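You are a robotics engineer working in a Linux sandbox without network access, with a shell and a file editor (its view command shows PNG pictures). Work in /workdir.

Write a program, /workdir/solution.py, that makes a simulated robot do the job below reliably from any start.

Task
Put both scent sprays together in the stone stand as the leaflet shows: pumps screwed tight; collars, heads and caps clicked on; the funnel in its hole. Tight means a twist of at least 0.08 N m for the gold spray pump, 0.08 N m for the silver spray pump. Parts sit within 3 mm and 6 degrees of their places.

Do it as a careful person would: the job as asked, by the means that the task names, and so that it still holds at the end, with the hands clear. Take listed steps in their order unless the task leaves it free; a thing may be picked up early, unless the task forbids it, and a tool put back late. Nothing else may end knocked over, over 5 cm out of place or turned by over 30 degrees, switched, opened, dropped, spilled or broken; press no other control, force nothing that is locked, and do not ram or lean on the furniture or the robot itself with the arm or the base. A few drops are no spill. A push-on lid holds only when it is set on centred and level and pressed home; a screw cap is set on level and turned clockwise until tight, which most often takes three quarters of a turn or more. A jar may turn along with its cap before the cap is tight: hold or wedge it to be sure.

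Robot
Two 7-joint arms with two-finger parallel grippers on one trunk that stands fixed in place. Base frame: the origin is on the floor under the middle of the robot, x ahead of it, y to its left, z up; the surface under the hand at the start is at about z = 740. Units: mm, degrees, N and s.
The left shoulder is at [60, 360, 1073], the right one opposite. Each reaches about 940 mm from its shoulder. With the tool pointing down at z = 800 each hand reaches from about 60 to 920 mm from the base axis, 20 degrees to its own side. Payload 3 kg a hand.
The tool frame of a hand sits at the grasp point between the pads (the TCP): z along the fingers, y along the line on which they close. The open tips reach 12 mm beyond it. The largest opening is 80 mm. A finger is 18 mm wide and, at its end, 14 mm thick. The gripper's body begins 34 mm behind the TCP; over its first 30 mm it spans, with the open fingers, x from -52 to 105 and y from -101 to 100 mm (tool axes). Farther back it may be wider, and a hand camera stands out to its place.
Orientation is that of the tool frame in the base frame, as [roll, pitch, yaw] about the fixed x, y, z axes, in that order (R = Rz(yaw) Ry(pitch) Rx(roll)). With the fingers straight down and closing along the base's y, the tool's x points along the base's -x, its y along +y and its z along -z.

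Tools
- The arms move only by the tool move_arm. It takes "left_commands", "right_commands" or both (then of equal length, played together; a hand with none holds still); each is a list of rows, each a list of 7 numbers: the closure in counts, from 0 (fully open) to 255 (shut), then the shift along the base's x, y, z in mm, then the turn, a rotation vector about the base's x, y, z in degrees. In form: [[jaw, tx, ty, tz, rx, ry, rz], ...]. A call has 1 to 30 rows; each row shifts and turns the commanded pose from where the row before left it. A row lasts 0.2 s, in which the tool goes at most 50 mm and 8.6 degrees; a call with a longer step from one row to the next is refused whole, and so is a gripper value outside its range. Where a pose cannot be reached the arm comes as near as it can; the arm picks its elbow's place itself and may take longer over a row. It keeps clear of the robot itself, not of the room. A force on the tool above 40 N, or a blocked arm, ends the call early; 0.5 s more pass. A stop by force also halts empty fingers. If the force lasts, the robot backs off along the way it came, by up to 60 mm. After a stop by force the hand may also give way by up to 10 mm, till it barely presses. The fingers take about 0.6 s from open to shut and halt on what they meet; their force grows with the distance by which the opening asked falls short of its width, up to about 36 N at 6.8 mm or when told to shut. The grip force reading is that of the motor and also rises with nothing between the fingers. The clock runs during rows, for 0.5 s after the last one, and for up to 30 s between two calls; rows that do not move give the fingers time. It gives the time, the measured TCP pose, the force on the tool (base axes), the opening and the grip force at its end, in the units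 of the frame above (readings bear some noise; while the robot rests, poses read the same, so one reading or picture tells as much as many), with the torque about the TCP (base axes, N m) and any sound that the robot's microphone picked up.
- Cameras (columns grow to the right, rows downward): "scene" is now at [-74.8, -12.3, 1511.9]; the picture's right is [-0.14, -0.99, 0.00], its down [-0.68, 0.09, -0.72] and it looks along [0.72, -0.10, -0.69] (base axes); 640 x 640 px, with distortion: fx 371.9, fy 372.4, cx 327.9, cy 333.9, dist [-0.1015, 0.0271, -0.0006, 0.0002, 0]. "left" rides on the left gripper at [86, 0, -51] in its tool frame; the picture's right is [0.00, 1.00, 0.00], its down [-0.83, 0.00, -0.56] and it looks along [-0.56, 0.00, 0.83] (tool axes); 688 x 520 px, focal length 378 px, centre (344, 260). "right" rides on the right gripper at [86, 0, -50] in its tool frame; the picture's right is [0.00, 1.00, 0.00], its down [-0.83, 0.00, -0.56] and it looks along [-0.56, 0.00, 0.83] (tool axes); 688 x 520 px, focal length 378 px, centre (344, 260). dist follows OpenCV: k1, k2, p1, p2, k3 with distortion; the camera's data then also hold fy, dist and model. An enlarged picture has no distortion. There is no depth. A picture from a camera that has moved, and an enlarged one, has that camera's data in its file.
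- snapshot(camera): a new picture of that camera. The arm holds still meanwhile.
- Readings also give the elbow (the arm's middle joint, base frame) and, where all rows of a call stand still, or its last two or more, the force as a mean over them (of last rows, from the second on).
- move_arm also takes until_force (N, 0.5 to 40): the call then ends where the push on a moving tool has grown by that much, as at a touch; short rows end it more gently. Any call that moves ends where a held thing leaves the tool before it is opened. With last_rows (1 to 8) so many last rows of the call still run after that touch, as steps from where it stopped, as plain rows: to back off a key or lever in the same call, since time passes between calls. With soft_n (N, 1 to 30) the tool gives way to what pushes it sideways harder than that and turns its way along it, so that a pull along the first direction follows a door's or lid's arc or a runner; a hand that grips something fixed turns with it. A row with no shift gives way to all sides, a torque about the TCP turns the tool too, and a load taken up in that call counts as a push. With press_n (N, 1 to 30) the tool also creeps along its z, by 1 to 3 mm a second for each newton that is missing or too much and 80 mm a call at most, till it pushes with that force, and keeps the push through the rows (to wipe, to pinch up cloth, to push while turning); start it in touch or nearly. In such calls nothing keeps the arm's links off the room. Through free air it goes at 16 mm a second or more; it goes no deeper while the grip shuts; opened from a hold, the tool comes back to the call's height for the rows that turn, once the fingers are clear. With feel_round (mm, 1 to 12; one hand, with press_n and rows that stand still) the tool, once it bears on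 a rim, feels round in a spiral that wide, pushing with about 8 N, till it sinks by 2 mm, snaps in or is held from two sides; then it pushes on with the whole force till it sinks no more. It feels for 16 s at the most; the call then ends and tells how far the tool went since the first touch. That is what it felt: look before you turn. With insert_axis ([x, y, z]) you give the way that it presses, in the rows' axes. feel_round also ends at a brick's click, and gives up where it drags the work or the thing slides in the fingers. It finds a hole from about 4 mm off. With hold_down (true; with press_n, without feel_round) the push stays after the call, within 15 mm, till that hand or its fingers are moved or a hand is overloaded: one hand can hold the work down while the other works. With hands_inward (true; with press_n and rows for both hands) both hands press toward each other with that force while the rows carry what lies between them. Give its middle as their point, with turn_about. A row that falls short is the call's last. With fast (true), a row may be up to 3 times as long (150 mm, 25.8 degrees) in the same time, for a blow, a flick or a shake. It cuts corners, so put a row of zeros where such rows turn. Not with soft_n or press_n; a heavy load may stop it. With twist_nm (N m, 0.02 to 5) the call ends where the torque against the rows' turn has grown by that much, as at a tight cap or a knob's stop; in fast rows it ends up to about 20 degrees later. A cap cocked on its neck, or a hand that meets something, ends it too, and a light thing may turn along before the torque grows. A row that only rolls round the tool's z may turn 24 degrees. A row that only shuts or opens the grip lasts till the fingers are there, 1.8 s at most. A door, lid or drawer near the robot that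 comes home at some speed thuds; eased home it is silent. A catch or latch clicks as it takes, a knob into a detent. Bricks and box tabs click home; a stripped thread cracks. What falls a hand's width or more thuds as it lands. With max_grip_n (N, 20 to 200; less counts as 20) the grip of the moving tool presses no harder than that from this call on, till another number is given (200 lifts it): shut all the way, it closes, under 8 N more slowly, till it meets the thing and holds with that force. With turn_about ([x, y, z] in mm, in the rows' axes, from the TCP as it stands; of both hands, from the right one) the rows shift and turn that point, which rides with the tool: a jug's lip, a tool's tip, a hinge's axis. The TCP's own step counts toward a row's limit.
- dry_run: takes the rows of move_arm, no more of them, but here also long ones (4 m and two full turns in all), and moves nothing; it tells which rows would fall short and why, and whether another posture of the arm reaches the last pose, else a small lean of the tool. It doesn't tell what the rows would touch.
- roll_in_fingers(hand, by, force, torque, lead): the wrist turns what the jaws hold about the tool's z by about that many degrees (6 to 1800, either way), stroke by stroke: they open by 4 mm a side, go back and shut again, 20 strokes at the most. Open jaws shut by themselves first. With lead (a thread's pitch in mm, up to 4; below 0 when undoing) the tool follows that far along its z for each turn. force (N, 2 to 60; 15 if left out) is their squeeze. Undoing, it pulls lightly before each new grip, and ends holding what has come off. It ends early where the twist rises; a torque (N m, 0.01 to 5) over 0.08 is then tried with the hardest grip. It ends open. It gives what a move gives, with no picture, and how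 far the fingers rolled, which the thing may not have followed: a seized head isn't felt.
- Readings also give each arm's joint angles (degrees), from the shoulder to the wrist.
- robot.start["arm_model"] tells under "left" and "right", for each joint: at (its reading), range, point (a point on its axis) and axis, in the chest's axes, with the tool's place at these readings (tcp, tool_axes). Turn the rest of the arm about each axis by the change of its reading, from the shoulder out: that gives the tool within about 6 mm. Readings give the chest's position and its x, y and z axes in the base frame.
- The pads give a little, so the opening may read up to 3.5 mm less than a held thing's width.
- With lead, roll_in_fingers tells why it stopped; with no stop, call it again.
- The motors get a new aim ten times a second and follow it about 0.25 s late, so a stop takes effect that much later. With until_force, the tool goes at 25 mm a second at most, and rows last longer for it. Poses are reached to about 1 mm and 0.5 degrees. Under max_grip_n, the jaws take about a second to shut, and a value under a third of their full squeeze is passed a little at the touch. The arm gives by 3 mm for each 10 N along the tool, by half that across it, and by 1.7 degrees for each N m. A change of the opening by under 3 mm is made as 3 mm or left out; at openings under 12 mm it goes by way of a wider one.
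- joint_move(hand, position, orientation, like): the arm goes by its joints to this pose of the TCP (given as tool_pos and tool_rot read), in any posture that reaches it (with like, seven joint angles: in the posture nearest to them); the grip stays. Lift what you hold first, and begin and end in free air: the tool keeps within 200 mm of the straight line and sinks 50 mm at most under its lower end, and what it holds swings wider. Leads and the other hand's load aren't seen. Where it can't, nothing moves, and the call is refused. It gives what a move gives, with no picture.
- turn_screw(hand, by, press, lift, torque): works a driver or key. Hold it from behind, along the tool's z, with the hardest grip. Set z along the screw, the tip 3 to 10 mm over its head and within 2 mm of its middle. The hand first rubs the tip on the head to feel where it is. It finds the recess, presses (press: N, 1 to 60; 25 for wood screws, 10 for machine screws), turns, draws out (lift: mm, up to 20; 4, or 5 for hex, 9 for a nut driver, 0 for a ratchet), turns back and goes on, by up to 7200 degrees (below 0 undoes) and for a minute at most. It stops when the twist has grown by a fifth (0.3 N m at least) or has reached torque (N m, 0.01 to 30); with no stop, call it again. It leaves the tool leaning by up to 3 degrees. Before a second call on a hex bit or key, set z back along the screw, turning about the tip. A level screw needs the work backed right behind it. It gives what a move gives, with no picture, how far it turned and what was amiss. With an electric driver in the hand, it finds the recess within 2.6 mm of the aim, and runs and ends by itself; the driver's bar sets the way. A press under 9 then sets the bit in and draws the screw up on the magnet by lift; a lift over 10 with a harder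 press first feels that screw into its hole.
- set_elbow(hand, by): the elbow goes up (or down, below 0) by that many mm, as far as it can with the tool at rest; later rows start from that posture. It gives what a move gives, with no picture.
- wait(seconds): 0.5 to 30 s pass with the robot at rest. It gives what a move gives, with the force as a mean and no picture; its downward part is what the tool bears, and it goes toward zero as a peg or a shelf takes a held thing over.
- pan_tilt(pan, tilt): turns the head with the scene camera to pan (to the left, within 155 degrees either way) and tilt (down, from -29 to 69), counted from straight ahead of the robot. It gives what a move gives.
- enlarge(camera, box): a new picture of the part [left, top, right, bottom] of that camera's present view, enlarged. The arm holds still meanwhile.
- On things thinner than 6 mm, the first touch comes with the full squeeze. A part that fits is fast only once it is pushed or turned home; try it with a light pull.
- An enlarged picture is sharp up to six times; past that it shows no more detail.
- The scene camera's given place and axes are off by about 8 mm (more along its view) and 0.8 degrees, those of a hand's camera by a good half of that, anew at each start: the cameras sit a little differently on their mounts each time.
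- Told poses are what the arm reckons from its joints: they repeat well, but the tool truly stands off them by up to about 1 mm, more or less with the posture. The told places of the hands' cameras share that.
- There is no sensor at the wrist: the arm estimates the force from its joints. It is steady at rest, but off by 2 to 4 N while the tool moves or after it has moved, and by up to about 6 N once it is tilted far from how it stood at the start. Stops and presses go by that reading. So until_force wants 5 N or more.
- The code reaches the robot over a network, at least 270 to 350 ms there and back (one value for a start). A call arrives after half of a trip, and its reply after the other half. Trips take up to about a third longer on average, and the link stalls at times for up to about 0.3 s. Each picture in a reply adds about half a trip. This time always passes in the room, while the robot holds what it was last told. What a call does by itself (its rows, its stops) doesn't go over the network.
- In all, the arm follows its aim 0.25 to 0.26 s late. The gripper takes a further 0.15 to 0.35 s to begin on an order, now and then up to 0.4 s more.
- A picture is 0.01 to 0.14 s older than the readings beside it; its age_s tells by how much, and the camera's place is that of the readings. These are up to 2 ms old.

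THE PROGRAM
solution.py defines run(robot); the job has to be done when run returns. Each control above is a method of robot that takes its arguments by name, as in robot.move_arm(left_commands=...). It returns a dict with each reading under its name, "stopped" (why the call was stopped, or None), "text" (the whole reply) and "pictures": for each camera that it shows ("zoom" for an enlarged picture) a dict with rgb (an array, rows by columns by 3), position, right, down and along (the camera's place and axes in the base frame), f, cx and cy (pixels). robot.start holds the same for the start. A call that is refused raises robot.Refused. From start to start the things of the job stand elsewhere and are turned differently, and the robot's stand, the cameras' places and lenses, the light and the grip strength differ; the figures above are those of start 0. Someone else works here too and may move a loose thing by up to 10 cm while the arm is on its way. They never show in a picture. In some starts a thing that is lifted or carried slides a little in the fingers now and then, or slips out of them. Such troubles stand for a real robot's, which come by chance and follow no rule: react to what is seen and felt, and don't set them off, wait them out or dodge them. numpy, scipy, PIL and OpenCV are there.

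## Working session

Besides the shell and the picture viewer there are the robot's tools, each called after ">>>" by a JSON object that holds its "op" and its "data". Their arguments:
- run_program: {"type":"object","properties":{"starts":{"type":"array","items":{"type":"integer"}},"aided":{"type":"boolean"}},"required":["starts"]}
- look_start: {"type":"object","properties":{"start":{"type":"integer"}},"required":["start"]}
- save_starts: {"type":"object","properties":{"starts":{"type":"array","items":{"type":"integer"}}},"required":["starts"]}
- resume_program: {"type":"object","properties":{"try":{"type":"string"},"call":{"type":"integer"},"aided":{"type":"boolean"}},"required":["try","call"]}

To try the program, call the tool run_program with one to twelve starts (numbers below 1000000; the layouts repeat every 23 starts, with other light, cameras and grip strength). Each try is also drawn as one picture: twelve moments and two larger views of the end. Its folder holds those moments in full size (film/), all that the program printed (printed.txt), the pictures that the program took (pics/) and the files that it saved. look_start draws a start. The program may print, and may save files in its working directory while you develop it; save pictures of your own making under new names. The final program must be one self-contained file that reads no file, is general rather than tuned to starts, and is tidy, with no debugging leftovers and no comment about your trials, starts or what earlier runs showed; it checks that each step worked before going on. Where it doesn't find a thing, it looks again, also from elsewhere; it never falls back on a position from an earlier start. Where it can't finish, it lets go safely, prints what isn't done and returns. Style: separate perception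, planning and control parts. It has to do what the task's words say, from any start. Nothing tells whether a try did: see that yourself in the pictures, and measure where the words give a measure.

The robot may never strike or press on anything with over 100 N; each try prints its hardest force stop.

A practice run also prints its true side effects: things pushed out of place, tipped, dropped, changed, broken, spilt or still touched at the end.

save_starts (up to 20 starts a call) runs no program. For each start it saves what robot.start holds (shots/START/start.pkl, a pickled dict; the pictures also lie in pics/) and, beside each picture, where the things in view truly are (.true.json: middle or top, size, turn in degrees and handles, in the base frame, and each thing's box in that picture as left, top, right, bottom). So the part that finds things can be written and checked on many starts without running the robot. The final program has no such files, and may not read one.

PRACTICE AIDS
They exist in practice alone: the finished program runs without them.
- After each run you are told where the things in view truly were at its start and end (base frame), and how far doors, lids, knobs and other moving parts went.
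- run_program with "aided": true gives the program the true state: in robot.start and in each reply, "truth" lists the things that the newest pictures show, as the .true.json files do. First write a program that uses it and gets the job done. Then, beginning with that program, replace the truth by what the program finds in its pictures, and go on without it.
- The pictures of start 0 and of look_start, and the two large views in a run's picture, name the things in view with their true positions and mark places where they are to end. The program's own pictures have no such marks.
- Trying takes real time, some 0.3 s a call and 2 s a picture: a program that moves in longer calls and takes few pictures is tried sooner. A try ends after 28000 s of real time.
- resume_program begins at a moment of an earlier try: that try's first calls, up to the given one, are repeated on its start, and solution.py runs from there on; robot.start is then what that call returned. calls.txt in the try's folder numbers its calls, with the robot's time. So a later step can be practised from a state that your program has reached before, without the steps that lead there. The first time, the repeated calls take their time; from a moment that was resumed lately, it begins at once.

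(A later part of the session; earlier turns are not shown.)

```bash
cd /workdir && cat src/30_plan.py
```

```text
# =============================================================================
# 3. Planning
# =============================================================================
# The fingers always close along a level line, so five numbers give a hand's pose: x, y, z, yaw
# and tilt. At yaw 0 the camera is on the robot's side; a tilt over 0 lowers the camera.

DOWN = np.diag([-1.0, 1.0, -1.0])
YAWS = np.arange(0.0, 360.0, 15.0)
FINGER_SKIN, PALM_SKIN = skin(FINGER.pieces, 4.5), skin(PALM.pieces, 11)
BALL = 62 * np.vstack([ring(0.7, -0.7, 8), ring(0.97, -0.25, 12), -UP])
EYE = np.array([86.0, 0.0, -51.0])


def hand_axes(yaw, tilt):
    return Rotation.from_euler("yz", np.stack([-tilt, yaw], axis=-1), degrees=True).as_matrix() @ DOWN


def hand_pose(spec):
    return pose(spec[:3], hand_axes(spec[3], spec[4]))


def raised(spec, by):
    return spec + (0, 0, by, 0, 0)


class Reach:
    """What an arm can reach, roughly. Only a dry run tells for sure."""

    def __init__(self, side):
        self.sign = 1 if side == "left" else -1
        self.shoulder = np.array([60.0, 360.0 * self.sign, 1073.0])

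    def twist(self, specs):
        """How far the last joint is from the middle of its range."""
        bearing = np.degrees(np.arctan2(specs[..., 1] - self.shoulder[1], specs[..., 0] - self.shoulder[0]))
        return wrapped(specs[..., 3] - bearing + 45 * self.sign), bearing - 45 * self.sign

    def unwound(self, specs):
        """The same poses, with yaws between which the last joint can turn."""
        specs = np.array(specs, float)
        specs[..., 3] = sum(self.twist(specs))
        return specs

    def joints(self, specs):
        """The places of the hand's root and of the wrist."""
        along = hand_axes(specs[:, 3], specs[:, 4])[:, :, 2]
        root = specs[:, :3] - 207 * along
        inward = self.shoulder - root
        inward -= along * (inward * along).sum(axis=1, keepdims=True)
        return root, root + 88 * inward / np.linalg.norm(inward, axis=1, keepdims=True)

    def effort(self, specs):
        stretch = np.linalg.norm(self.joints(specs)[1] - self.shoulder, axis=1)
        twist = np.abs(self.twist(specs)[0])
        cost = (np.maximum(stretch - 560, 0) / 90) ** 2 + (np.maximum(twist - 90, 0) / 45) ** 2 + twist / 300
        return np.where((stretch < 712) & (stretch > 300) & (twist < 152), cost, np.inf)

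    def underside(self, specs):
        """Points on the underside of the wrist and the forearm."""
        root, wrist = self.joints(specs)
        centres = [(2 * root + specs[:, :3]) / 3 + (0, 0, 12), root, wrist]
        centres += [wrist + share * (self.shoulder - wrist) for share in (0.1, 0.2)]
        return np.concatenate([centre[:, None] + BALL for centre in centres], axis=1)


class Relief:
    """The height of the things over each point of the table, with margins of three widths round them."""

    CELL, ORIGIN, CELLS = 2.0, np.array([150.0, -800.0]), (520, 800)

    def __init__(self, things, exact=()):
        heights, exact_heights = self.heights(things), self.heights(exact)
        self.tight, self.safe, self.roomy = (
            np.maximum(cv2.dilate(heights, cv2.getStructuringElement(cv2.MORPH_ELLIPSE, (cells, cells))), exact_heights)
            for cells in (3, 7, 17))

    def heights(self, things):
        heights = np.full(self.CELLS, TABLE, np.float32)
        for piece, place in [(piece, thing.pose) for thing in things for piece in thing.shape.pieces]:
            corners = self.cells(apply(place, piece.corners))
            cells = grid(*[np.arange(max(low - 1, 0), min(high + 2, count))
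                           for low, high, count in zip(corners.min(axis=0), corners.max(axis=0), self.CELLS)])
            normals = piece.planes[:, :3] @ place[:3, :3].T
            outside = (self.ORIGIN + (cells + 0.5) * self.CELL - place[:2, 3]) @ normals[:, :2].T + piece.planes[:, 3]
            outside -= np.linalg.norm(normals[:, :2], axis=1)
            upward = normals[:, 2] > -1e-3
            limits = place[2, 3] - outside / np.where(upward, np.maximum(normals[:, 2], 1e-3), normals[:, 2])
            top, bottom = limits[:, upward].min(axis=1), limits[:, ~upward].max(axis=1)
            index = tuple(cells[top > bottom].astype(int).T)
            heights[index] = np.maximum(heights[index], np.minimum(top[top > bottom], apply(place, piece.corners)[:, 2].max()))
        return heights

    def cells(self, points):
        return np.clip(((points[..., :2] - self.ORIGIN) / self.CELL).astype(int), 0, np.array(self.CELLS) - 1)

    def gap(self, points, heights):
        """How high the lowest of each set of points is over one of the three maps."""
        cells = self.cells(points)
        return (points[..., 2] - heights[cells[..., 0], cells[..., 1]]).min(axis=-1)

    def free_places(self, count):
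        """Places on the table that are far from all things and lie between the arms."""
        room = self.CELL * cv2.distanceTransform((self.tight <= TABLE).astype(np.uint8), cv2.DIST_L2, 3)
        places = grid(np.arange(360, 740, 20), spaced(340, 20))
        rooms = room[tuple(self.cells(places).T)]
        merit = np.where(rooms > 60, np.minimum(rooms, 130) - np.linalg.norm(places - (500, 0), axis=1) / 5, -np.inf)
        chosen = []
        while len(chosen) < count and np.isfinite(merit.max()):
            chosen.append(places[merit.argmax()])
            merit[np.linalg.norm(places - chosen[-1], axis=1) < 90] = -np.inf
        return chosen


def in_room(specs, points):
    """Points of the tool frame, in the room, for each of several hand poses."""
    return points @ hand_axes(specs[:, 3], specs[:, 4]).swapaxes(1, 2) + specs[:, None, :3]


def finger_skins(opening):
    return np.vstack([apply(place, FINGER_SKIN) for place in finger_poses(opening)])


@dataclass
class Grip:
    """How a part lies in the hand."""
    origin: np.ndarray  # the part's origin in the tool frame
    slant: float        # the hand's tilt when the part is upright
    width: float
    cost: float = 0.0
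    spin: float = 0.0   # how far a square part is turned against the hand

    @classmethod
    def of_held(cls, part, width):
        axis, side = part.offset[:3, 2], part.offset[:3, 1]
        slant = math.degrees(math.atan2(-axis[0], -axis[2]))
        spin = heading(turn([0, -slant, 0]) @ DOWN @ side) if part.kind.period else 0
        return cls(part.offset[:3, 3], slant, width, spin=wrapped(spin, 90))

    def specs(self, facings):
        """The hand's poses that put the part as the facings say."""
        yaw, tilt = facings[:, 3] - self.spin, wrapped(self.slant - facings[:, 4])
        return np.column_stack([facings[:, :3] - hand_axes(yaw, tilt) @ self.origin, yaw, tilt])


def facings_of(kind, place, yaws=YAWS):
    """The ways for a hand to face a part, in rows of: its origin, the yaw, its lean that way, a cost."""
    axis = place[:3, 2]
    if 20 < lean_of(place) < 160:
        yaws = heading(axis) + np.array([0.0, 180.0])
    elif kind.period:
        yaws = heading(place[:3, 0]) + np.arange(0.0, 360.0, kind.period)
    leans = np.degrees(np.arctan2(axis[0] * np.cos(np.radians(yaws)) + axis[1] * np.sin(np.radians(yaws)), axis[2]))
    return np.column_stack([np.tile(place[:3, 3], (len(yaws), 1)), yaws, leans, np.zeros(len(yaws))])


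def facing_near(kind, place, yaw):
    facings = facings_of(kind, place, np.array([yaw]))
    return facings[[np.abs(wrapped(facings[:, 3] - yaw)).argmin()]]


@functools.cache
def grips_of(kind):
    """All grips in which the pads bear well on a part and nothing else of the hand touches it."""
    grips, surface = [], skin(kind.shape.pieces, 3.5)
    for (low, high, width), slant in itertools.product(kind.zones, spaced(172.5, 7.5)):
        axes = turn([0, -slant, 0]) @ DOWN
        pads = grid((0, 3, -3, 5.5, -5.5), [0], np.arange(low - 4.25, high + 8, max(1.5, (high - low) / 8)))
        origins = PAD_MIDDLE * UP - pads @ axes
        line = (np.linspace(low, high, 40)[:, None] * UP) @ axes + origins[:, None] - PAD_MIDDLE * UP
        borne = (np.abs(line).max(axis=2) < PAD_HALF - 0.7).mean(axis=1) * (high - low)
        best = min(high - low, 2 * PAD_HALF - 1.4)
        for pad, origin, length in zip(pads, origins, borne):
            points = surface @ axes + origin
            at_finger = np.column_stack([points[:, 0], np.abs(points[:, 1]) - width / 2 - 1.2, points[:, 2]])
            if (length > 0.5 * best and all(piece.distance(at_finger).min() > 0.6 for piece in FINGER.pieces)
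                    and all(piece.distance(points).min() > 4 for piece in PALM.pieces)):
                cost = 3 * max(1 - length / best, 0) + abs(pad[0]) / 4 + abs(pad[2] - high + PAD_HALF) / 40
                grips.append(Grip(origin, slant, width, cost + 3 * (high - low < 6)))
    return grips


@dataclass
class Move:
    """One way to take a part somewhere. 'start' is None if it is held already, 'end' if it stays."""
    arm: object
    grip: Grip
    start: np.ndarray
    end: np.ndarray
    to_seat: bool = False


class Planner:
    SPREAD, LET_GO, CLEARANCE = 15.0, 9.0, 16.0

    def __init__(self, world, arms):
        self.world, self.arms = world, arms

    def relief(self, part=None):
        """The things in the way of a hand that works on a part. Its own flacon needs no margin."""
        others = [item for item in self.world.known() if item is not part]
        own = self.world.with_riders(part.base) if part and part.base.base else []
        return Relief([item for item in others if item not in own], [item for item in others if item in own])

    def crowding(self, relief, specs, opening, target):
        """The cost of hand poses that are near to things, or from which a target can't be seen."""
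        cost = np.full(len(specs), np.inf)
        fingers = in_room(specs, finger_skins(opening))
        free = np.flatnonzero(relief.gap(fingers, relief.tight) > 1.2)
        palm = in_room(specs[free], PALM_SKIN)
        near = np.minimum(relief.gap(fingers[free], relief.roomy), relief.gap(palm, relief.roomy) - 8) < 0
        eyes = in_room(raised(specs[free], 12), EYE[None])
        sight = eyes + np.linspace(0, 0.7, 16)[:, None] * (target[free, None] - eyes)
        cost[free] = np.where(relief.gap(palm, relief.safe) > 2, near + 3 * (relief.gap(sight, relief.tight) < 0), np.inf)
        return cost

    def cheapest_pose(self, relief, grip, facings, opening, focus, arms, barred):
        """For each arm, the cost of its best pose with this grip, and that pose."""
        specs = grip.specs(facings)
        usable = np.abs(specs[:, 4]) < 63
        specs, facings = specs[usable], facings[usable]
        best = {arm: (np.inf, None) for arm in arms}
        if not len(specs):
            return best
        costs = facings[:, 5] + (specs[:, 4] / 30) ** 2 + self.crowding(relief, specs, opening, facings[:, :3] + focus * UP)
        for arm in arms:
            total = costs + arm.reach.effort(specs) + np.where(
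                relief.gap(arm.reach.underside(specs), relief.roomy) > 0, 0, np.inf)
            for spec in barred[arm]:
                change = np.abs(wrapped(specs - spec, np.array([1e6, 1e6, 1e6, 360, 360])))
                total[(change < (30, 30, 30, 20, 10)).all(axis=1)] = np.inf
            best[arm] = total.min(), arm.reach.unwound(specs[total.argmin()])
        return best

    def cheapest_move(self, part, ends, barred):
        """The best way to take a part to one of these facings, or (with None) to grip it where it is."""
        kind, relief, held = part.kind, self.relief(part), part.carrier in self.arms
        arms = [part.carrier] if held else self.arms
        starts = None if held else facings_of(kind, part.pose if ends is not None else part.goal)
        sides = [facings for facings in (starts, ends) if facings is not None]

        def bound(grip):
            return grip.cost + sum((f[:, 5] + (wrapped(grip.slant - f[:, 4]) / 30) ** 2).min() for f in sides)

        best_cost, best = 30.0, None
        for grip in sorted([Grip.of_held(part, part.carrier.opening + 1)] if held else grips_of(kind), key=bound):
            if bound(grip) + 0.5 > best_cost:
                break
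            picks = places = {arm: (0.0, None) for arm in arms}
            if starts is not None:
                picks = self.cheapest_pose(relief, grip, starts, grip.width + self.SPREAD, kind.hub, arms, barred)
            if ends is not None and min(cost for cost, _ in picks.values()) < np.inf:
                places = self.cheapest_pose(relief, grip, ends, grip.width + self.LET_GO, kind.entry, arms, barred)
            for arm in arms:
                cost = grip.cost + picks[arm][0] + places[arm][0]
                if cost < best_cost:
                    best_cost, best = cost, Move(arm, grip, picks[arm][1], places[arm][1])
        return best

    def stopovers(self, part):
        """Facings for a part at free places, from which it gets to its seat more easily."""
        kind, rows = part.kind, []
        seat_arms = [arm for arm in self.arms if math.dist(arm.reach.shoulder[:2], part.goal[:2, 3]) < 790] or self.arms
        leans = {lean: lean / 30 for lean in kind.leans if lean != 180}
        leans.update({105: 5.0, 20: 2.0} if 0 in leans else {105: 5.0})
        for place, (lean, cost) in itertools.product(self.relief(part).free_places(4), leans.items()):
            if lean < max(lean_of(part.pose), min(leans)) + 20:
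                for yaw in YAWS:
                    next_grip = np.array([[*place, TABLE + 20, yaw, -min(lean, 45)]])
                    onward = min(arm.reach.effort(next_grip if lean > 20 else next_grip * (1, 1, 1, 0, 0))[0]
                                 for arm in seat_arms)
                    origin = resting(kind, place, TABLE, yaw, lean)[:3, 3]
                    rows += [[*origin, yaw, lean, cost + onward], [*origin, yaw + 180, -lean, cost + onward]]
        rows = np.array(rows).reshape(-1, 6)
        return rows[np.isfinite(rows[:, 5])]

    def plan(self, part, to_seat=True):
        """The next move for a part: grip it on its seat, take it there, or take it to a stopover."""
        barred = {arm: [] for arm in self.arms}
        for aim in ["stay"] if part.carrier is part.base else ["seat", "stopover"][not to_seat:]:
            ends = None if aim == "stay" else facings_of(part.kind, part.goal) if aim == "seat" else self.stopovers(part)
            for _ in range(25 if ends is None or len(ends) else 0):
                move = self.cheapest_move(part, ends, barred)
                if move is None:
                    break
                out_of_reach = self.first_out_of_reach(part, move)
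                if out_of_reach is None:
                    move.to_seat = aim != "stopover"
                    return move
                barred[move.arm].append(out_of_reach)
        return None

    def first_out_of_reach(self, part, move):
        """Tries a move in a dry run. Gives its start or its end, if the arm wouldn't get there."""
        way = [move.arm.spec]
        for spec, lift in ((move.start, 70), (move.end, 70 + part.kind.free)):
            if spec is not None:
                way += [raised(spec, lift), spec, raised(spec, lift)]
                if not move.arm.can_follow(way[1:]):
                    return spec
        return None

    def route(self, arm, goal):
        """A way for a hand, with what it holds, to a pose that is in free air: up, across and down."""
        load = [item for item in self.world.items if item.carrier is arm]
        relief = Relief([item for item in self.world.known() if item not in load])
        start, goal = arm.spec, arm.reach.unwound(goal)
        specs = np.linspace(start, goal, 2 + int(np.linalg.norm((goal - start) * (1, 1, 0, 2, 2)) / 10))
        specs[:, 2] = TABLE
        points = np.vstack([finger_skins(arm.opening), finger_skins(80 if not load else arm.opening), PALM_SKIN]
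                           + [apply(item.offset, item.shape.corners) for item in load])
        level = TABLE + self.CLEARANCE - min(relief.gap(in_room(specs, points), relief.roomy).min(),
                                             relief.gap(arm.reach.underside(specs), relief.roomy).min())
        return [raised(spec, max(level - spec[2], 0)) for spec in (start, goal)]
```

```bash
cd /workdir && cat src/40_arm.py src/50_job.py
```

```text
# =============================================================================
# 4. Control
# =============================================================================

class Setback(Exception):
    """A step didn't go as planned; the job goes on from what is seen next."""


class Arm:
    """One arm with its gripper. Every move starts from the pose last read."""

    known, carrier = True, None

    def __init__(self, robot, side):
        self.robot, self.side, self.reach = robot, side, Reach(side)
        self.jaw, self.sounds = 0, []
        self.read(robot.start)

    def read(self, reply):
        axes = Rotation.from_euler("xyz", reply[self.side + "_tool_rot"], degrees=True).as_matrix()
        self.pose = pose(reply[self.side + "_tool_pos"], axes)
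        self.opening = reply[self.side + "_gripper_width"]
        self.sounds.append(str(reply.get("heard", "")))
        return reply

    def rides_on(self, _):
        return False

    @property
    def spec(self):
        yaw = heading(self.pose[:3, 1]) - 90
        tilt = math.degrees(math.atan2(-self.pose[2, 0], -self.pose[2, 2]))
        return self.reach.unwound([*self.pose[:3, 3], yaw, tilt])

    def hand(self):
        return [Thing(FINGER, self, place) for place in finger_poses(self.opening)] + [Thing(PALM, self, pose())]

    def rows(self, specs, step, turn_step=8.0):
        rows, here, start = [], self.pose, self.spec
        for goal in specs:
            count = math.ceil(max(math.dist(start[:3], goal[:3]) / step, math.dist(start[3:], goal[3:]) / turn_step, 1))
            for there in map(hand_pose, np.linspace(start, goal, count + 1)[1:]):
                rows.append([self.jaw, *(there - here)[:3, 3].tolist(), *turn_between(here, there).tolist()])
                here = there
            start = goal
        return rows

    def run(self, rows, **options):
        """Plays rows. Gives why they were stopped, or None."""
        for first in range(0, len(rows), 30):
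            reply = self.read(self.robot.move_arm(**{self.side + "_commands": rows[first:first + 30]}, **options))
            if reply["stopped"]:
                if "left the tool" in reply["stopped"]:
                    raise Setback("it slipped out of the fingers")
                return reply["stopped"]
        return None

    def can_follow(self, specs):
        rows = self.rows(specs, 400, 40)
        return len(rows) <= 30 and "every row is in reach" in self.robot.dry_run(**{self.side + "_commands": rows})

    def move(self, *specs, step=40.0):
        """Moves through free air."""
        specs = [self.reach.unwound(spec) for spec in specs]
        stopped = self.run(self.rows(specs, step))
        if stopped or math.dist(self.pose[:3, 3], specs[-1][:3]) > 6:
            raise Setback(f"the {self.side} hand didn't get there ({stopped or 'out of reach'})")

    def feel_to(self, spec, step=4.0):
        """Moves slowly, as far as a touch. Tells whether there was one."""
        return self.run(self.rows([self.reach.unwound(spec)], step), until_force=7) is not None

    def lower(self, by, step):
        """Goes straight down, as far as a touch. Tells whether there was one."""
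        count = math.ceil(by / step)
        return self.run([[self.jaw, 0, 0, -by / count, 0, 0, 0]] * count, until_force=7) is not None

    def rise(self, by, step=12.0):
        count = math.ceil(by / step)
        return self.run([[self.jaw, 0, 0, by / count, 0, 0, 0]] * count)

    def open_to(self, width):
        self.jaw = round(255 * min(max(1 - width / 80, 0), 1))
        self.run([[self.jaw, 0, 0, 0, 0, 0, 0]])

    def press(self, force, rows=8, **options):
        """Pushes straight down."""
        return self.run([[self.jaw, 0, 0, 0, 0, 0, 0]] * rows, press_n=force, insert_axis=[0, 0, -1], **options)

    def screw(self, angle, torque):
        """Turns what the fingers hold, clockwise from above. Tells whether the twist rose to the torque."""
        reply = self.read(self.robot.roll_in_fingers(hand=self.side, by=angle, force=20, torque=torque,
                                                     lead=math.copysign(2, angle)))
        self.jaw = round(255 * (1 - self.opening / 80))
        return "torque asked" in str(reply["stopped"])

    def heard(self, sound):
        return any(sound in entry for entry in self.sounds)


# =============================================================================
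# 5. The job
# =============================================================================

TIGHT = 0.13    # N m: well over the 0.08 that is asked for
LOOKOUTS = np.array([[540, 190, 1040, 0, 8], [430, 150, 1040, 0, -8], [660, 330, 1040, -10, 0], [520, 380, 1000, 20, -5],
                     [620, 40, 1040, -40, 0], [400, 60, 1000, -50, -15], [640, 420, 960, -70, 10]], float)
REST = np.array([380, 520, 1050, 10, 0], float)


def on_side(arm, spec):
    """A pose given for the left hand, mirrored for the right one."""
    return spec * (1, arm.reach.sign, 1, arm.reach.sign, 1)


class Job:
    def __init__(self, robot):
        self.world = World()
        self.arms = [Arm(robot, side) for side in ("left", "right")]
        self.cameras = {arm: Camera(arm, self.world) for arm in self.arms}
        self.planner = Planner(self.world, self.arms)

    # ---- getting about

    def travel(self, arm, goal):
        """Takes a hand over the goal, and as far down to it as is free. The other hand makes way."""
        for other in self.arms:
            if other is not arm and math.dist(other.spec[:3], on_side(other, REST)[:3]) > 20:
                self.fly(other, on_side(other, REST))
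        self.fly(arm, goal)

    def fly(self, arm, goal):
        above_start, above_goal = self.planner.route(arm, goal)
        if above_start[2] > arm.spec[2] + 3:
            arm.rise(above_start[2] - arm.spec[2], 15)
        if not self.held_by(arm):
            arm.jaw = 0
        arm.move(above_goal)

    def held_by(self, arm):
        return next((part for part in self.world.parts if part.carrier is arm), None)

    # ---- looking

    def prepare(self):
        """Calibrates both cameras on their fingers and takes a first look."""
        for arm, camera in self.cameras.items():
            for lookout in LOOKOUTS[1:4]:
                if camera.calibrate():
                    break
                arm.move(on_side(arm, lookout))
            camera.overview()

    def survey(self):
        """Looks over the table, from one place after another, till nothing is missing."""
        lost = [item.last_seen for item in self.world.items if not item.known and item.last_seen is not None]
        views = [(arm, on_side(arm, lookout)) for lookout in LOOKOUTS for arm in self.arms]
        if lost:
            views.sort(key=lambda view: math.dist(view[1][:2] + (60, 0), lost[0][:2]))
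        for arm, lookout in views:
            if all(item.known for item in self.world.items):
                return
            if not any(self.held_by(other) for other in self.arms if other is not arm):
                try:
                    self.travel(arm, lookout)
                except Setback as setback:
                    print(setback)
                self.cameras[arm].scan(self.cameras[arm].overview())

    def look_for(self, arm, item):
        """Finds a thing anew from where the hand is, and looks again till it keeps its place."""
        camera = self.cameras[arm]
        for _ in range(4):
            item.lose()
            camera.scan(camera.view())
            if not item.known:
                break
            for _ in range(2):
                moved = camera.track(item)
                if moved is not None and moved < 1.5:
                    return
        raise Setback(f"the {item.name} isn't where it was")

    # ---- the steps for one part

    def take(self, part, move):
        """Grips a part as planned."""
        arm, camera, seated = move.arm, self.cameras[move.arm], part.carrier is part.base

        def aim():
            return move.grip.specs(facing_near(part.kind, part.pose, move.start[3]))[0]

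        top = apply(part.pose, part.shape.corners)[:, 2].max()
        self.travel(arm, raised(move.start, top + 45 - move.start[2]))
        expected = aim()
        if seated:
            self.inspect(arm, part)
        else:
            self.look_for(arm, part)
        change = wrapped(aim() - expected, np.array([1e6, 1e6, 1e6, 360, 360]))
        if np.linalg.norm(change[:3]) > 6 or np.abs(change[3:]).max() > 8:
            raise Setback("it lies otherwise than planned")
        arm.open_to(move.grip.width + Planner.SPREAD)
        arm.move(raised(aim(), top + 22 - aim()[2]), step=20)
        for _ in range(3):
            touched = arm.feel_to(aim())
            if touched and arm.spec[2] > aim()[2] + 2:
                raise Setback("the fingers met something on the way down")
            if not seated and camera.track(part) is None:
                raise Setback("it isn't between the fingers")
            miss = aim() - arm.spec
            if np.linalg.norm(miss[:3]) < 1.2 or touched:
                break
        arm.open_to(0)
        if not move.grip.width - 4 < arm.opening < move.grip.width + 1.5:
            raise Setback(f"the fingers shut to {arm.opening} mm, not on the part")
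        place = part.pose.copy()
        place[:3, 3] -= arm.pose[:3, 1] * ((part.hub - arm.pose[:3, 3]) @ arm.pose[:3, 1])
        part.put(place, arm)
        arm.sounds.clear()

    def deliver(self, arm, part):
        """Carries a held part over its seat, if this hand can put it there. Gives the hand's yaw, or None."""
        camera = self.cameras[arm]
        for _ in range(3):
            move = self.planner.plan(part) if self.world.stand.known else None
            if move is None or not move.to_seat:
                return None
            self.travel(arm, raised(move.end, part.kind.free + 14))
            view, goal, offset = camera.view(), part.goal, part.offset
            if camera.track(self.world.stand, view) is None:
                self.find_stand(arm)
            elif not camera.measure_held(part, camera.view_of(apply(part.pose, part.shape.corners), 14)):
                return None
            elif (math.dist(goal[:3, 3], part.goal[:3, 3]) < 5 and math.dist(offset[:3, 3], part.offset[:3, 3]) < 3
                  and np.linalg.norm(turn_between(offset, part.offset)) < 5):
                return move.end[3] + move.grip.spin
        return None

    def find_stand(self, arm):
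        self.world.stand.lose()
        self.survey()

    def line_up(self, arm, part, yaw, height):
        """Holds a part over its seat, correcting by pictures that show both."""
        camera = self.cameras[arm]
        for _ in range(5):
            spec = Grip.of_held(part, arm.opening).specs(facing_near(part.kind, part.goal, yaw))[0]
            if arm.feel_to(raised(spec, height)):
                arm.rise(4)
            around = 36 if part.base is self.world.stand else 16
            points = np.vstack([apply(part.pose, part.shape.corners), apply(part.goal, ring(around, part.kind.entry)),
                                apply(part.base.pose, (0, 0, part.base.kind.hub + 20)) if part.base.base else part.hub])
            view = camera.view_of(points, 6)
            if not camera.measure_held(part, view):
                raise Setback("it can't be made out between the fingers")
            view.covers[part] = part.pose
            if camera.track(part.base, view) is None:
                raise Setback(f"the {part.base.name} isn't where it was")
            beside, above, lean = part.off_seat()
            if beside < 0.3 and abs(above - height) < 1.5 and lean < 1.2:
                return

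    def insert(self, arm, part, yaw):
        """Lowers a part onto its seat."""
        kind = part.kind
        if kind.free > kind.entry:
            self.line_up(arm, part, yaw, kind.free + 4)
        for attempt in range(4):
            self.line_up(arm, part, yaw, kind.entry + 3)
            arm.lower(part.off_seat()[1] + 1.5, 1.5)
            if attempt and part.off_seat()[1] > kind.loose:
                arm.press(10, feel_round=2.5)
            if part.off_seat()[1] < kind.loose:
                return
            arm.rise(kind.entry + 4 - part.off_seat()[1], 4)
        raise Setback("it doesn't go in")

    def fasten(self, arm, part):
        """Clicks a held part on, or screws it tight. Tells whether that was heard or felt."""
        if part.kind.fastening == "click":
            for force in (18, 30):
                if not arm.heard("snap"):
                    arm.press(force)
            return arm.heard("snap")
        return any(arm.screw(720, TIGHT) for _ in range(3))

    def let_go(self, arm, part, base=None):
        """Opens the fingers and lifts the hand off."""
        part.put(part.pose, base)
        arm.open_to(arm.opening + Planner.LET_GO + 1)
        arm.rise(max(apply(part.pose, part.shape.corners)[:, 2].max() + 20 - arm.pose[2, 3], 10), 8)

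    def set_down(self, arm, part):
        """Puts a held part down at a free place."""
        move = self.planner.plan(part, to_seat=False)
        if move is None:
            places = self.planner.relief(part).free_places(1) or [part.hub[:2]]
            spec = arm.spec + (*(places[0] - part.hub[:2]), 0, 0, 0)
        else:
            spec = move.end
        self.travel(arm, spec)
        arm.lower(apply(part.pose, part.shape.corners)[:, 2].min() - TABLE + 1.5, 3)
        self.let_go(arm, part)

    def inspect(self, arm, part):
        """Looks whether a part is on its seat, and how high."""
        camera = self.cameras[arm]
        view = camera.view_of(np.vstack([apply(part.goal, part.shape.corners), apply(part.base.pose, part.base.shape.corners)]), 6)
        part.carrier = part.offset = None
        found = camera.track(part.base, view) is not None and camera.measure_seated(part, view)
        if not found or part.off_seat()[0] > 2.5:
            part.put(part.goal)
            part.lose()
            raise Setback("it isn't on its seat")

    def advance(self, part):
        """Takes a part one move nearer to being fastened on its seat."""
        self.survey()
        move = self.planner.plan(part) if part.known and self.world.stand.known else None
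        if move is None:
            raise Setback("there is no way to take it" if part.known else "it isn't found")
        arm, was_seated = move.arm, part.carrier is part.base
        self.take(part, move)
        if not was_seated:
            yaw = self.deliver(arm, part)
            if yaw is None:
                return self.set_down(arm, part)
            self.insert(arm, part, yaw)
        fastening = part.kind.fastening
        fastened = fastening == "rest" or ((fastening == "click" or was_seated) and self.fasten(arm, part))
        self.let_go(arm, part, part.base)
        self.inspect(arm, part)
        _, above, lean = part.off_seat()
        part.fastened = fastened and above < 1.5 and lean < 4

    def recover(self):
        """Gets both hands empty and into free air."""
        for arm in self.arms:
            part = self.held_by(arm)
            if part:
                arm.open_to(0)
                if arm.opening < 5:
                    part.lose()
                else:
                    self.set_down(arm, part)
            elif arm.jaw == 255:
                arm.open_to(arm.opening + Planner.SPREAD)

    def assemble(self, part):
        for _ in range(14):
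            try:
                self.recover()
                self.advance(part)
            except Setback as setback:
                print(f"{part.name}: {setback}")
            if part.fastened:
                return True
        return False

    def run(self):
        self.prepare()
        all(self.assemble(part) for part in self.world.parts)
        self.recover()
        for arm in self.arms:
            self.fly(arm, on_side(arm, REST))
        undone = [part.name for part in self.world.parts if not part.fastened]
        print("Not done: " + ", ".join(undone) if undone else "Both sprays are put together.")


def run(robot):
    Job(robot).run()
```

```bash
cd /workdir && cat dev/trace.py dev/survey.py build.py dv.py lg.sh mont.py show.py
```

```text
# ---- dev tracing
import pickle, time, traceback, builtins, sys
_log=open('log.txt','w'); np.set_printoptions(precision=2,suppress=True,linewidth=200)
def log(*a): builtins.print(*a,file=_log,flush=True)
def print(*a): builtins.print(*a); log('PRINT',*a)
_NM={'gold spray pump':'gold pump','silver spray pump':'silver pump','gold spray head':'gold head','silver spray head':'silver head','red flacon cap':'red cap','blue flacon cap':'blue cap','little funnel':'funnel','scent spray leaflet':'leaflet'}
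class Proxy:
    def __init__(s,r): s.r=r; s.start=r.start; s.Refused=r.Refused; s.n=0; s.truth={}; s.t=0
    def __getattr__(s,name):
        def f(**k):
            r=getattr(s.r,name)(**k); s.n+=1
            for t in r.get('truth') or []: s.truth[_NM.get(t['name'],t['name'])]=t
            if name=='dry_run':
                if 'every row is in reach' not in r: log('  dry_run FAIL',r['text'][:260].replace('\n',' '))
            elif 'time' in r and name not in('snapshot','enlarge'):
                s.t=r['time']; h=[h for h in('left','right') if h+'_commands' in k or k.get('hand')==h][0]; rows=k.get(h+'_commands'); 
                std=('tool_pos','tool_rot','contact_force','moment','gripper_width','grip_force','joint angles','elbow','mean force','chest position','chest axes','pan, tilt','time','text','pictures','truth','stopped',' hand)',"tool's z of")
                log(f"  [{r['time']:.0f}] {name[:4]} {h[0]}",f"{len(rows)}x j{rows[-1][0]} {np.sum(rows,0)[1:].round(1).tolist()}" if rows else '',{a:b for a,b in k.items() if 'commands' not in a and a not in('insert_axis','hand')} or '',f"-> {r[h+'_tool_pos']} F{r[h+'_contact_force']} w{r[h+'_gripper_width']}",'STOP '+str(r['stopped']).replace('the force on the tool changed by as much as was asked','UF') if r['stopped'] else '',{a:b for a,b in r.items() if not a.endswith(std)} or '')
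            return r
        return f
_views=[]; _job=None
def _pp(P): return f"{P[:3,3].round(1).tolist()} lean {lean_of(P):.1f} hd {heading(P[:3,2]) if 20<lean_of(P)<160 else heading(P[:3,0]):.1f}"
def _tr(n):
    t=_job.arms[0].robot.truth.get(n); return f"T{t['centre'][:2]} {t['foot_top_z']} tilt{t['tilt']}" if t else ''
def _wrap(cls,name,show):
    old=getattr(cls,name) if cls else globals()[name]
    def f(*a,**k):
        t=time.process_time(); r=old(*a,**k); dt=time.process_time()-t
        try: m=show(r,*a,**k)
        except Exception as e: m=f'{name} showerr {e!r}'
        if m: log(m,f'({dt:.1f}s)' if dt>1 else '')
        return r
    if cls: setattr(cls,name,f)
    else: globals()[name]=f
def _announce(name):
    old=getattr(Job,name)
    def f(s,*a,**k):
        log('==',name,*[x.name if isinstance(x,Item) else x.side if isinstance(x,Arm) else round(x,1) if isinstance(x,(int,float)) else '' for x in a]); return old(s,*a,**k)
    setattr(Job,name,f)
for _n in('take','deliver','line_up','fasten','set_down','inspect','find_stand'): _announce(_n)
def _keep(v,c,*a,**k):
    v.n=len(_views); W=c.world
    _views.append(dict(jpg=cv2.imencode('.jpg',v.rgb,[1,95])[1],f=v.focal,c=v.centre+.5,cam=v.camera,tint=v.table_tint,tool=c.arm.pose,opening=c.arm.opening,side=c.arm.side,t=c.arm.robot.t,
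        world={i.name:(i.pose,getattr(i.carrier,'name',None) or getattr(i.carrier,'side',None)) for i in W.known()},truth=dict(c.arm.robot.truth),fits=[]))
_wrap(Camera,'view',_keep)
_last=[0]
_es=edge_score
def edge_score(view,shape,place,tolerance=.3):
    s=_es(view,shape,place,tolerance); _last.append(s); return s
def _best(): m=max(_last[-2:]); return f'v{len(_views)-1} s{m:.2f}'
def _fit(n,P): _views[-1]['fits'].append((n,P))
def _rec(r,world,view,items,spot):
    if r[1]: _fit(r[1].name,r[2])
    return f" recog v{len(_views)-1} {[i.name for i in items]} a{spot.area:.0f} -> {r[0]:.2f} "+(f"{r[1].name} {_pp(r[2])} {_tr(r[1].name)}" if r[1] else '')
_wrap(None,'recognise',_rec)
_wrap(None,'camera_mount',lambda r,w,*a:f"calib {r[1]:.2f} {r[0][:3,3]-w.camera[:3,3]} {turn_between(w.camera,r[0])}")
_wrap(None,'find_leaflet',lambda r,*a:f"leaflet {r[0]:.2f} {_pp(r[1])} {_tr('leaflet')}")
_wrap(Camera,'is_gone',lambda r,c,v,i:f" GONE {i.name} v{v.n}" if r else None)
def _trk(r,c,i,*a):
    _fit(i.name,i.pose); return f" track {i.name} {_best()} moved {r if r is None else round(r,2)} {_pp(i.pose)} {_tr(i.name)}"
_wrap(Camera,'track',_trk)
def _hld(r,c,i,*a):
    _fit(i.name,i.pose); g=Grip.of_held(i,0); return f" held {i.name} {_best()} {r} o{g.origin} slant {g.slant:.1f} spin {g.spin:.1f} {_tr(i.name)}"
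_wrap(Camera,'measure_held',_hld)
def _std(r,c,i,*a):
    if r: _fit(i.name,i.pose)
    return f" seated {i.name} {_best()} {r} {np.round(i.off_seat(),2) if r else ''} {_tr(i.name)}"
_wrap(Camera,'measure_seated',_std)
_wrap(Job,'line_up',lambda r,j,arm,p,*a:f" lined up {(p.pose-p.goal)[:3,3]} lean {lean_of(p.pose):.1f}")
_wrap(Job,'take',lambda r,j,p,m:f" taken o{p.offset[:3,3]}")
_wrap(Planner,'plan',lambda m,pl,p,**k:f"plan {p.name}: "+(f"{m.arm.side} seat={m.to_seat} slant {m.grip.slant:.1f} o{m.grip.origin} c{m.grip.cost:.1f} start {None if m.start is None else m.start.round(1)} end {None if m.end is None else m.end.round(1)}" if m else 'NONE'))
def main(job): job.run()
def run(robot):
    global _job
    t=time.time()
    try: _job=Job(Proxy(robot)); main(_job)
    except BaseException: log(traceback.format_exc()); builtins.print(traceback.format_exc()[-300:])
    finally:
        log('END real',round(time.time()-t),'cpu',round(time.process_time()),'calls',_job.arms[0].robot.n,'views',len(_views)); pickle.dump(_views,open('views.pkl','wb'))
def main(job):
    job.prepare(); job.survey()
    log('missing',[i.name for i in job.world.items if not i.known])
    for p in job.world.parts[:10]:
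        if p.known:
            job.planner.plan(p)
        if p.known or 1: p.put(p.goal,p.base)
    job.planner.plan(job.world.parts[10])
import glob,sys
src=''.join(open(f).read() for f in sorted(glob.glob('/workdir/src/*.py')))
open('/workdir/lib.py','w').write(src)
extra=''.join(open('/workdir/dev/'+f).read() for f in sys.argv[1:])
open('/workdir/solution.py','w').write(src+extra)
from lib import *
import lib, pickle, glob
from PIL import Image, ImageDraw
from mont import mont
np.set_printoptions(precision=2,suppress=True,linewidth=170)
def told(p): 
    return pose(p['position'],Rotation.from_matrix(np.array([p['right'],p['down'],p['along']]).T).as_matrix())
def toolpose(st,h): return pose(st[h+'_tool_pos'],Rotation.from_euler('xyz',st[h+'_tool_rot'],degrees=True).as_matrix())
def overlay(v,items,text='',crop=None):
    im=Image.fromarray(v.rgb.copy()); d=ImageDraw.Draw(im); allp=[]
    for sh,pl in items:
        _,px,_=v.edges(sh,pl); allp.append(px)
        for u,w in px: d.rectangle([u-.5,w-.5,u+.5,w+.5],fill=(0,255,0))
    if crop and allp and len(np.vstack(allp)):
        a=np.vstack(allp); c=(a.min(0)+a.max(0))/2; r=(a.max(0)-a.min(0)).max()/2*crop+5; im=im.crop((c[0]-r,c[1]-r,c[0]+r,c[1]+r)).resize((400,400),Image.BICUBIC); d=ImageDraw.Draw(im)
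    d.text((3,3),text,fill=(255,0,0),font_size=20); return im
import json
SH={'stand':STAND,'flacon':FLACON,'funnel':FUNNEL,'pump':PUMP,'collar':COLLAR,'head':HEAD,'cap':CAP,'leaflet':LEAFLET}
def true_pose(t):
    k=t['name'].split()[-1]
    if k=='pump' and t['tilt']>45: return pose([*t['centre'][:2],750.5],turn([0,0,t['yaw']])@turn([0,-90,0]))@pose([0,0,-36.5])
    return pose([*t['centre'][:2],t['foot_top_z'][0]],turn([0,0,t['yaw']+(90 if k=='leaflet' else 0)]))
def truths(n):
    T={}
    for f in glob.glob(f'/workdir/shots/{n}/pics/*.true.json'):
        for t in json.load(open(f))['things']: T[t['name']]=t
    return T
def start_view(n,h):
    st=pickle.load(open(f'/workdir/shots/{n}/start.pkl','rb')); M=pickle.load(open('/workdir/tmp/mounts.pkl','rb')); T=toolpose(st,h)
    cov=[Thing(FINGER,offset=T@f) for f in finger_poses(80)]
    return View(st['pictures'][h],T@M[n,h],cov)
#!/bin/bash
d=$(ls -d /workdir/runs/* | tail -1); cut -c1-${1:-260} $d/log.txt | sed 's/, /,/g; s/move_arm/mv/'
import sys
from PIL import Image, ImageDraw
def mont(files,out,cols=3,w=600,label=True):
    ims=[Image.open(f).convert('RGB') if isinstance(f,str) else f for f in files]
    ims=[i.resize((w,int(i.height*w/i.width)),Image.LANCZOS) for i in ims]
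    h=max(i.height for i in ims); rows=(len(ims)+cols-1)//cols
    M=Image.new('RGB',(w*cols,h*rows))
    for k,i in enumerate(ims):
        if label and isinstance(files[k],str): ImageDraw.Draw(i).text((3,3),'/'.join(files[k].split('/')[-3:]),fill=(255,255,0))
        M.paste(i,((k%cols)*w,(k//cols)*h))
    M.save(out)
if __name__=='__main__':
    mont(sys.argv[4:],sys.argv[1],int(sys.argv[2]),int(sys.argv[3]))
import sys,pickle,glob,re
from PIL import Image, ImageDraw
from mont import mont
d=sys.argv[1] if sys.argv[1]!='-' else sorted(glob.glob('runs/*'))[-1]
S=pickle.load(open(d+'/shots.pkl','rb')); ims=[]
for i,p in enumerate(S):
    if re.search(sys.argv[2],p['tag']):
        im=Image.fromarray(p['rgb']); ImageDraw.Draw(im).text((3,3),f"{i} {p['tag']}",fill=(255,0,0),font_size=22); ims.append(im)
mont(ims,'tmp/m.png',int(sys.argv[3]),int(sys.argv[4]))
```

```bash
cd /workdir && python3 build.py trace.py survey.py
```

```text
(no output)
```

>>> {"op": "run_program", "data": {"starts": [0], "aided": true}}

```text
start 0: the program ran to its end; ended at 269 s after 250 calls; force stops 0; side effects: none; picture: runs/014_start0/film.png
truly, at the start (base frame, mm): stone stand middle [458.0, 128.0, 753.0], turned 124.0 degrees; pink flacon middle [565.0, -83.0, 777.0], turned -10.0 degrees; blue flacon middle [657.0, 56.0, 777.0], turned -151.0 degrees; little funnel middle [735.0, -325.0, 800.0], turned -90.0 degrees; gold spray pump middle [551.0, -290.0, 751.0], turned 81.0 degrees; gold collar middle [718.0, 211.0, 747.0], turned -94.0 degrees; gold spray head middle [766.0, -63.0, 748.0], turned -113.0 degrees; red flacon cap middle [667.0, -328.0, 758.0], turned 179.0 degrees; silver spray pump middle [474.0, -73.0, 751.0], turned 10.0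 degrees; silver collar middle [804.0, 332.0, 747.0], turned -63.0 degrees; silver spray head middle [745.0, 102.0, 748.0], turned 163.0 degrees; blue flacon cap middle [707.0, -141.0, 758.0], turned 92.0 degrees; scent spray leaflet middle [918.0, -95.0, 873.0], turned -88.0 degrees
truly, at the end (base frame, mm): stone stand middle [458.0, 128.0, 753.0], turned 124.0 degrees; pink flacon middle [565.0, -83.0, 777.0], turned -10.0 degrees; blue flacon middle [657.0, 56.0, 777.0], turned -151.0 degrees; little funnel middle [735.0, -325.0, 800.0], turned -90.0 degrees; gold spray pump middle [551.0, -290.0, 751.0], turned 81.0 degrees; gold collar middle [718.0, 211.0, 747.0], turned -94.0 degrees; gold spray head middle [766.0, -63.0, 748.0], turned -113.0 degrees; red flacon cap middle [667.0, -328.0, 758.0], turned 179.0 degrees; silver spray pump middle [474.0, -73.0, 751.0], turned 10.0 degrees; silver collar middle [804.0, 332.0, 747.0], turned -63.0 degrees; silver spray head middle [745.0, 102.0, 748.0], turned 163.0 degrees; blue flacon cap middle [707.0, -141.0, 758.0], turned 92.0 degrees; scent spray leaflet middle [918.0, -95.0, 873.0], turned -88.0 degrees
                           ^^^^^^
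  File "solution.py", line 344, in goal
    return self.base.pose @ pose(self.seat)
           ~~~~~~~~~~~~~~~^~~~~~~~~~~~~~~~~
ValueError: matmul: Input operand 0 does not have enough dimensions (has 0, gufunc core with signature (n?,k),(k,m?)->(n?,m?) requires 1)
```

```bash
cd /workdir && ./lg.sh 200 | grep -v '^  \[' | head -120; ./lg.sh | tail -1
```

```text
calib 0.72 [ 2.19 -2.84 -2.51] [ 0.24 -0.56 -0.05] 
leaflet 0.00 [930.0,-100.0,740.0] lean 0.0 hd -24.0 T[918.0,-95.0] [740.0,1005.0] tilt0 
calib 0.68 [-1.05 -3.06 -5.54] [ 0.    0.27 -0.42] 
leaflet 0.00 [930.0,-100.0,740.0] lean 0.0 hd -24.0 T[918.0,-95.0] [740.0,1005.0] tilt0 
leaflet 0.00 [930.0,-100.0,740.0] lean 0.0 hd -24.0 T[918.0,-95.0] [740.0,1005.0] tilt0 
 recog v3 ['pink flacon','red cap'] a470 -> 0.00  
 recog v4 ['pink flacon','red cap'] a147 -> 0.00  
 recog v5 ['red cap'] a523 -> 0.00  
 recog v6 ['blue flacon','blue cap'] a2522 -> 0.00  
 recog v7 ['blue flacon','blue cap'] a1680 -> 0.00  
 recog v8 ['blue flacon','blue cap'] a439 -> 0.00  
 recog v9 ['blue flacon','blue cap'] a456 -> 0.00  
 recog v10 ['rack','gold pump','gold collar'] a812 -> 0.00  
 recog v11 ['gold pump','gold collar','gold head'] a296 -> 0.00  
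 recog v12 ['gold collar','gold head'] a98 -> 0.00  
 recog v15 ['silver pump','silver collar','funnel'] a632 -> 0.00  
 recog v18 ['silver pump','silver collar','silver head','funnel'] a340 -> 0.00  
 recog v19 ['silver pump','silver collar','silver head','funnel'] a126 -> 0.00  
leaflet 0.00 [930.0,-100.0,740.0] lean 0.0 hd -24.0 T[918.0,-95.0] [740.0,1005.0] tilt0 
 recog v22 ['pink flacon','red cap'] a2224 -> 0.00  
 recog v23 ['pink flacon','red cap'] a1452 -> 0.00  
 recog v24 ['pink flacon','red cap'] a471 -> 0.00  
 recog v25 ['pink flacon','red cap'] a527 -> 0.00  
 recog v26 ['pink flacon','red cap'] a149 -> 0.00  
 recog v27 ['blue flacon'] a3064 -> 0.00  
 recog v28 ['blue flacon','blue cap'] a1247 -> 0.00  
 recog v29 ['blue flacon','blue cap'] a458 -> 0.00  
 recog v30 ['blue flacon','blue cap'] a474 -> 0.00  
 recog v31 ['blue cap'] a129 -> 0.00  
 recog v32 ['rack'] a12020 -> 0.00  
 recog v33 ['gold pump','gold collar','gold head'] a183 -> 0.00  
 recog v34 ['gold pump','gold collar','gold head'] a185 -> 0.00  
 recog v35 ['gold pump','gold collar','gold head'] a269 -> 0.00  
 recog v36 ['gold pump','gold collar','gold head'] a110 -> 0.00  
 recog v37 ['gold collar','gold head'] a98 -> 0.00  
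 recog v39 ['silver pump','silver collar','funnel'] a782 -> 0.00  
 recog v40 ['silver pump','silver collar','silver head','funnel'] a461 -> 0.00  
 recog v41 ['silver pump','silver collar','silver head','funnel'] a177 -> 0.00  
 recog v42 ['silver pump','silver collar','silver head','funnel'] a135 -> 0.00  
leaflet 0.00 [930.0,-100.0,740.0] lean 0.0 hd -24.0 T[918.0,-95.0] [740.0,1005.0] tilt0 
 recog v45 ['pink flacon'] a3478 -> 0.00  
 recog v46 ['red cap'] a165 -> 0.00  
 recog v47 ['blue flacon','blue cap'] a2913 -> 0.00  
 recog v48 ['blue flacon','blue cap'] a1514 -> 0.00  
 recog v49 ['rack','gold pump','gold collar'] a877 -> 0.00  
 recog v50 ['gold collar','gold head'] a111 -> 0.00  
 recog v51 ['stone stand'] a14732 -> 0.00  
 recog v52 ['silver pump','silver collar','silver head','funnel'] a457 -> 0.00  
 recog v53 ['silver pump','silver collar','funnel'] a683 -> 0.00  
 recog v55 ['silver pump','silver collar','silver head','funnel'] a123 -> 0.00  
leaflet 0.00 [930.0,-100.0,740.0] lean 0.0 hd -24.0 T[918.0,-95.0] [740.0,1005.0] tilt0 
 recog v60 ['pink flacon','red cap'] a2326 -> 0.00  
 recog v61 ['pink flacon','red cap'] a535 -> 0.00  
 recog v62 ['pink flacon','red cap'] a164 -> 0.00  
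 recog v63 ['blue flacon','blue cap'] a1355 -> 0.00  
 recog v64 ['blue flacon','blue cap'] a515 -> 0.00  
 recog v65 ['blue cap'] a142 -> 0.00  
 recog v66 ['rack'] a10218 -> 0.00  
 recog v67 ['rack','gold pump','gold collar'] a1047 -> 0.00  
 recog v68 ['gold pump','gold collar','gold head'] a287 -> 0.00  
 recog v69 ['gold pump','gold collar','gold head'] a167 -> 0.00  
 recog v70 ['gold pump','gold collar','gold head'] a168 -> 0.00  
 recog v71 ['gold collar','gold head'] a111 -> 0.00  
 recog v72 ['silver pump','silver collar','silver head','funnel'] a409 -> 0.00  
 recog v73 ['silver collar','silver head'] a151 -> 0.00  
leaflet 0.00 [930.0,-100.0,740.0] lean 0.0 hd -24.0 T[918.0,-95.0] [740.0,1005.0] tilt0 
 recog v75 ['pink flacon','red cap'] a425 -> 0.00  
 recog v76 ['pink flacon','red cap'] a122 -> 0.00  
 recog v77 ['blue flacon','blue cap'] a363 -> 0.00  
 recog v78 ['rack','gold pump','gold collar'] a793 -> 0.00  
 recog v79 ['gold pump','gold collar','gold head'] a336 -> 0.00  
 recog v80 ['gold collar','gold head'] a82 -> 0.00  
 recog v81 ['stone stand','silver pump'] a3167 -> 0.00  
 recog v82 ['stone stand','silver pump'] a4307 -> 0.00  
 recog v84 ['silver pump','silver collar','funnel'] a598 -> 0.00  
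 recog v85 ['silver pump','silver collar','silver head','funnel'] a145 -> 0.00  
 recog v86 ['silver pump','silver collar','silver head','funnel'] a228 -> 0.00  
 recog v87 ['silver pump','silver collar','silver head','funnel'] a56 -> 0.00  
leaflet 0.00 [930.0,-100.0,740.0] lean 0.0 hd -24.0 T[918.0,-95.0] [740.0,1005.0] tilt0 
 recog v90 ['pink flacon','red cap'] a1156 -> 0.00  
 recog v91 ['pink flacon','red cap'] a437 -> 0.00  
 recog v92 ['red cap'] a136 -> 0.00  
 recog v93 ['blue flacon','blue cap'] a1336 -> 0.00  
 recog v94 ['blue flacon','blue cap'] a425 -> 0.00  
 recog v95 ['blue cap'] a116 -> 0.00  
 recog v96 ['rack'] a10312 -> 0.00  
 recog v97 ['gold pump','gold collar','gold head'] a297 -> 0.00  
 recog v100 ['silver pump','silver collar','funnel'] a943 -> 0.00  
leaflet 0.00 [930.0,-100.0,740.0] lean 0.0 hd -24.0 T[918.0,-95.0] [740.0,1005.0] tilt0 
 recog v107 ['rack','gold pump','gold collar'] a989 -> 0.00  
 recog v108 ['silver pump','silver collar','silver head','funnel'] a620 -> 0.00  
leaflet 0.00 [930.0,-100.0,740.0] lean 0.0 hd -24.0 T[918.0,-95.0] [740.0,1005.0] tilt0 
 recog v110 ['pink flacon','red cap'] a1437 -> 0.00  
 recog v111 ['pink flacon','red cap'] a585 -> 0.00  
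 recog v112 ['rack'] a11926 -> 0.00  
 recog v113 ['gold pump','gold collar','gold head'] a352 -> 0.00  
 recog v114 ['gold collar','gold head'] a99 -> 0.00  
 recog v115 ['silver pump','silver collar','silver head','funnel'] a142 -> 0.00  
 recog v116 ['silver pump','silver collar','silver head','funnel'] a428 -> 0.00  
leaflet 0.00 [930.0,-100.0,740.0] lean 0.0 hd -24.0 T[918.0,-95.0] [740.0,1005.0] tilt0 
 recog v118 ['pink flacon','red cap'] a2449 -> 0.00  
 recog v119 ['pink flacon','red cap'] a1546 -> 0.00  
 recog v120 ['pink flacon','red cap'] a469 -> 0.00  
 recog v121 ['pink flacon','red cap'] a392 -> 0.00  
 recog v122 ['pink flacon','red cap'] a130 -> 0.00  
 recog v123 ['blue flacon','blue cap'] a1524 -> 0.00  
 recog v124 ['blue flacon','blue cap'] a1296 -> 0.00  
 recog v125 ['blue flacon','blue cap'] a357 -> 0.00  
 recog v126 ['blue flacon','blue cap'] a397 -> 0.00  
 recog v127 ['rack','gold pump'] a6608 -> 0.00  
 recog v128 ['rack','gold pump','gold collar'] a968 -> 0.00  
 recog v129 ['gold pump','gold collar','gold head'] a405 -> 0.00  
 recog v130 ['gold pump','gold collar','gold head'] a247 -> 0.00  
 recog v131 ['gold pump','gold collar','gold head'] a161 -> 0.00  
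 recog v132 ['gold collar','gold head'] a90 -> 0.00  
 recog v133 ['silver pump','silver collar','funnel'] a555 -> 0.00  
 recog v134 ['silver pump','silver collar','funnel'] a724 -> 0.00  
 recog v135 ['silver pump','silver collar','silver head','funnel'] a159 -> 0.00  
 recog v136 ['silver pump','silver collar','silver head','funnel'] a143 -> 0.00  
 recog v137 ['silver collar','silver head','funnel'] a61 -> 0.00  
END real 278 cpu 68 calls 250 views 216
```

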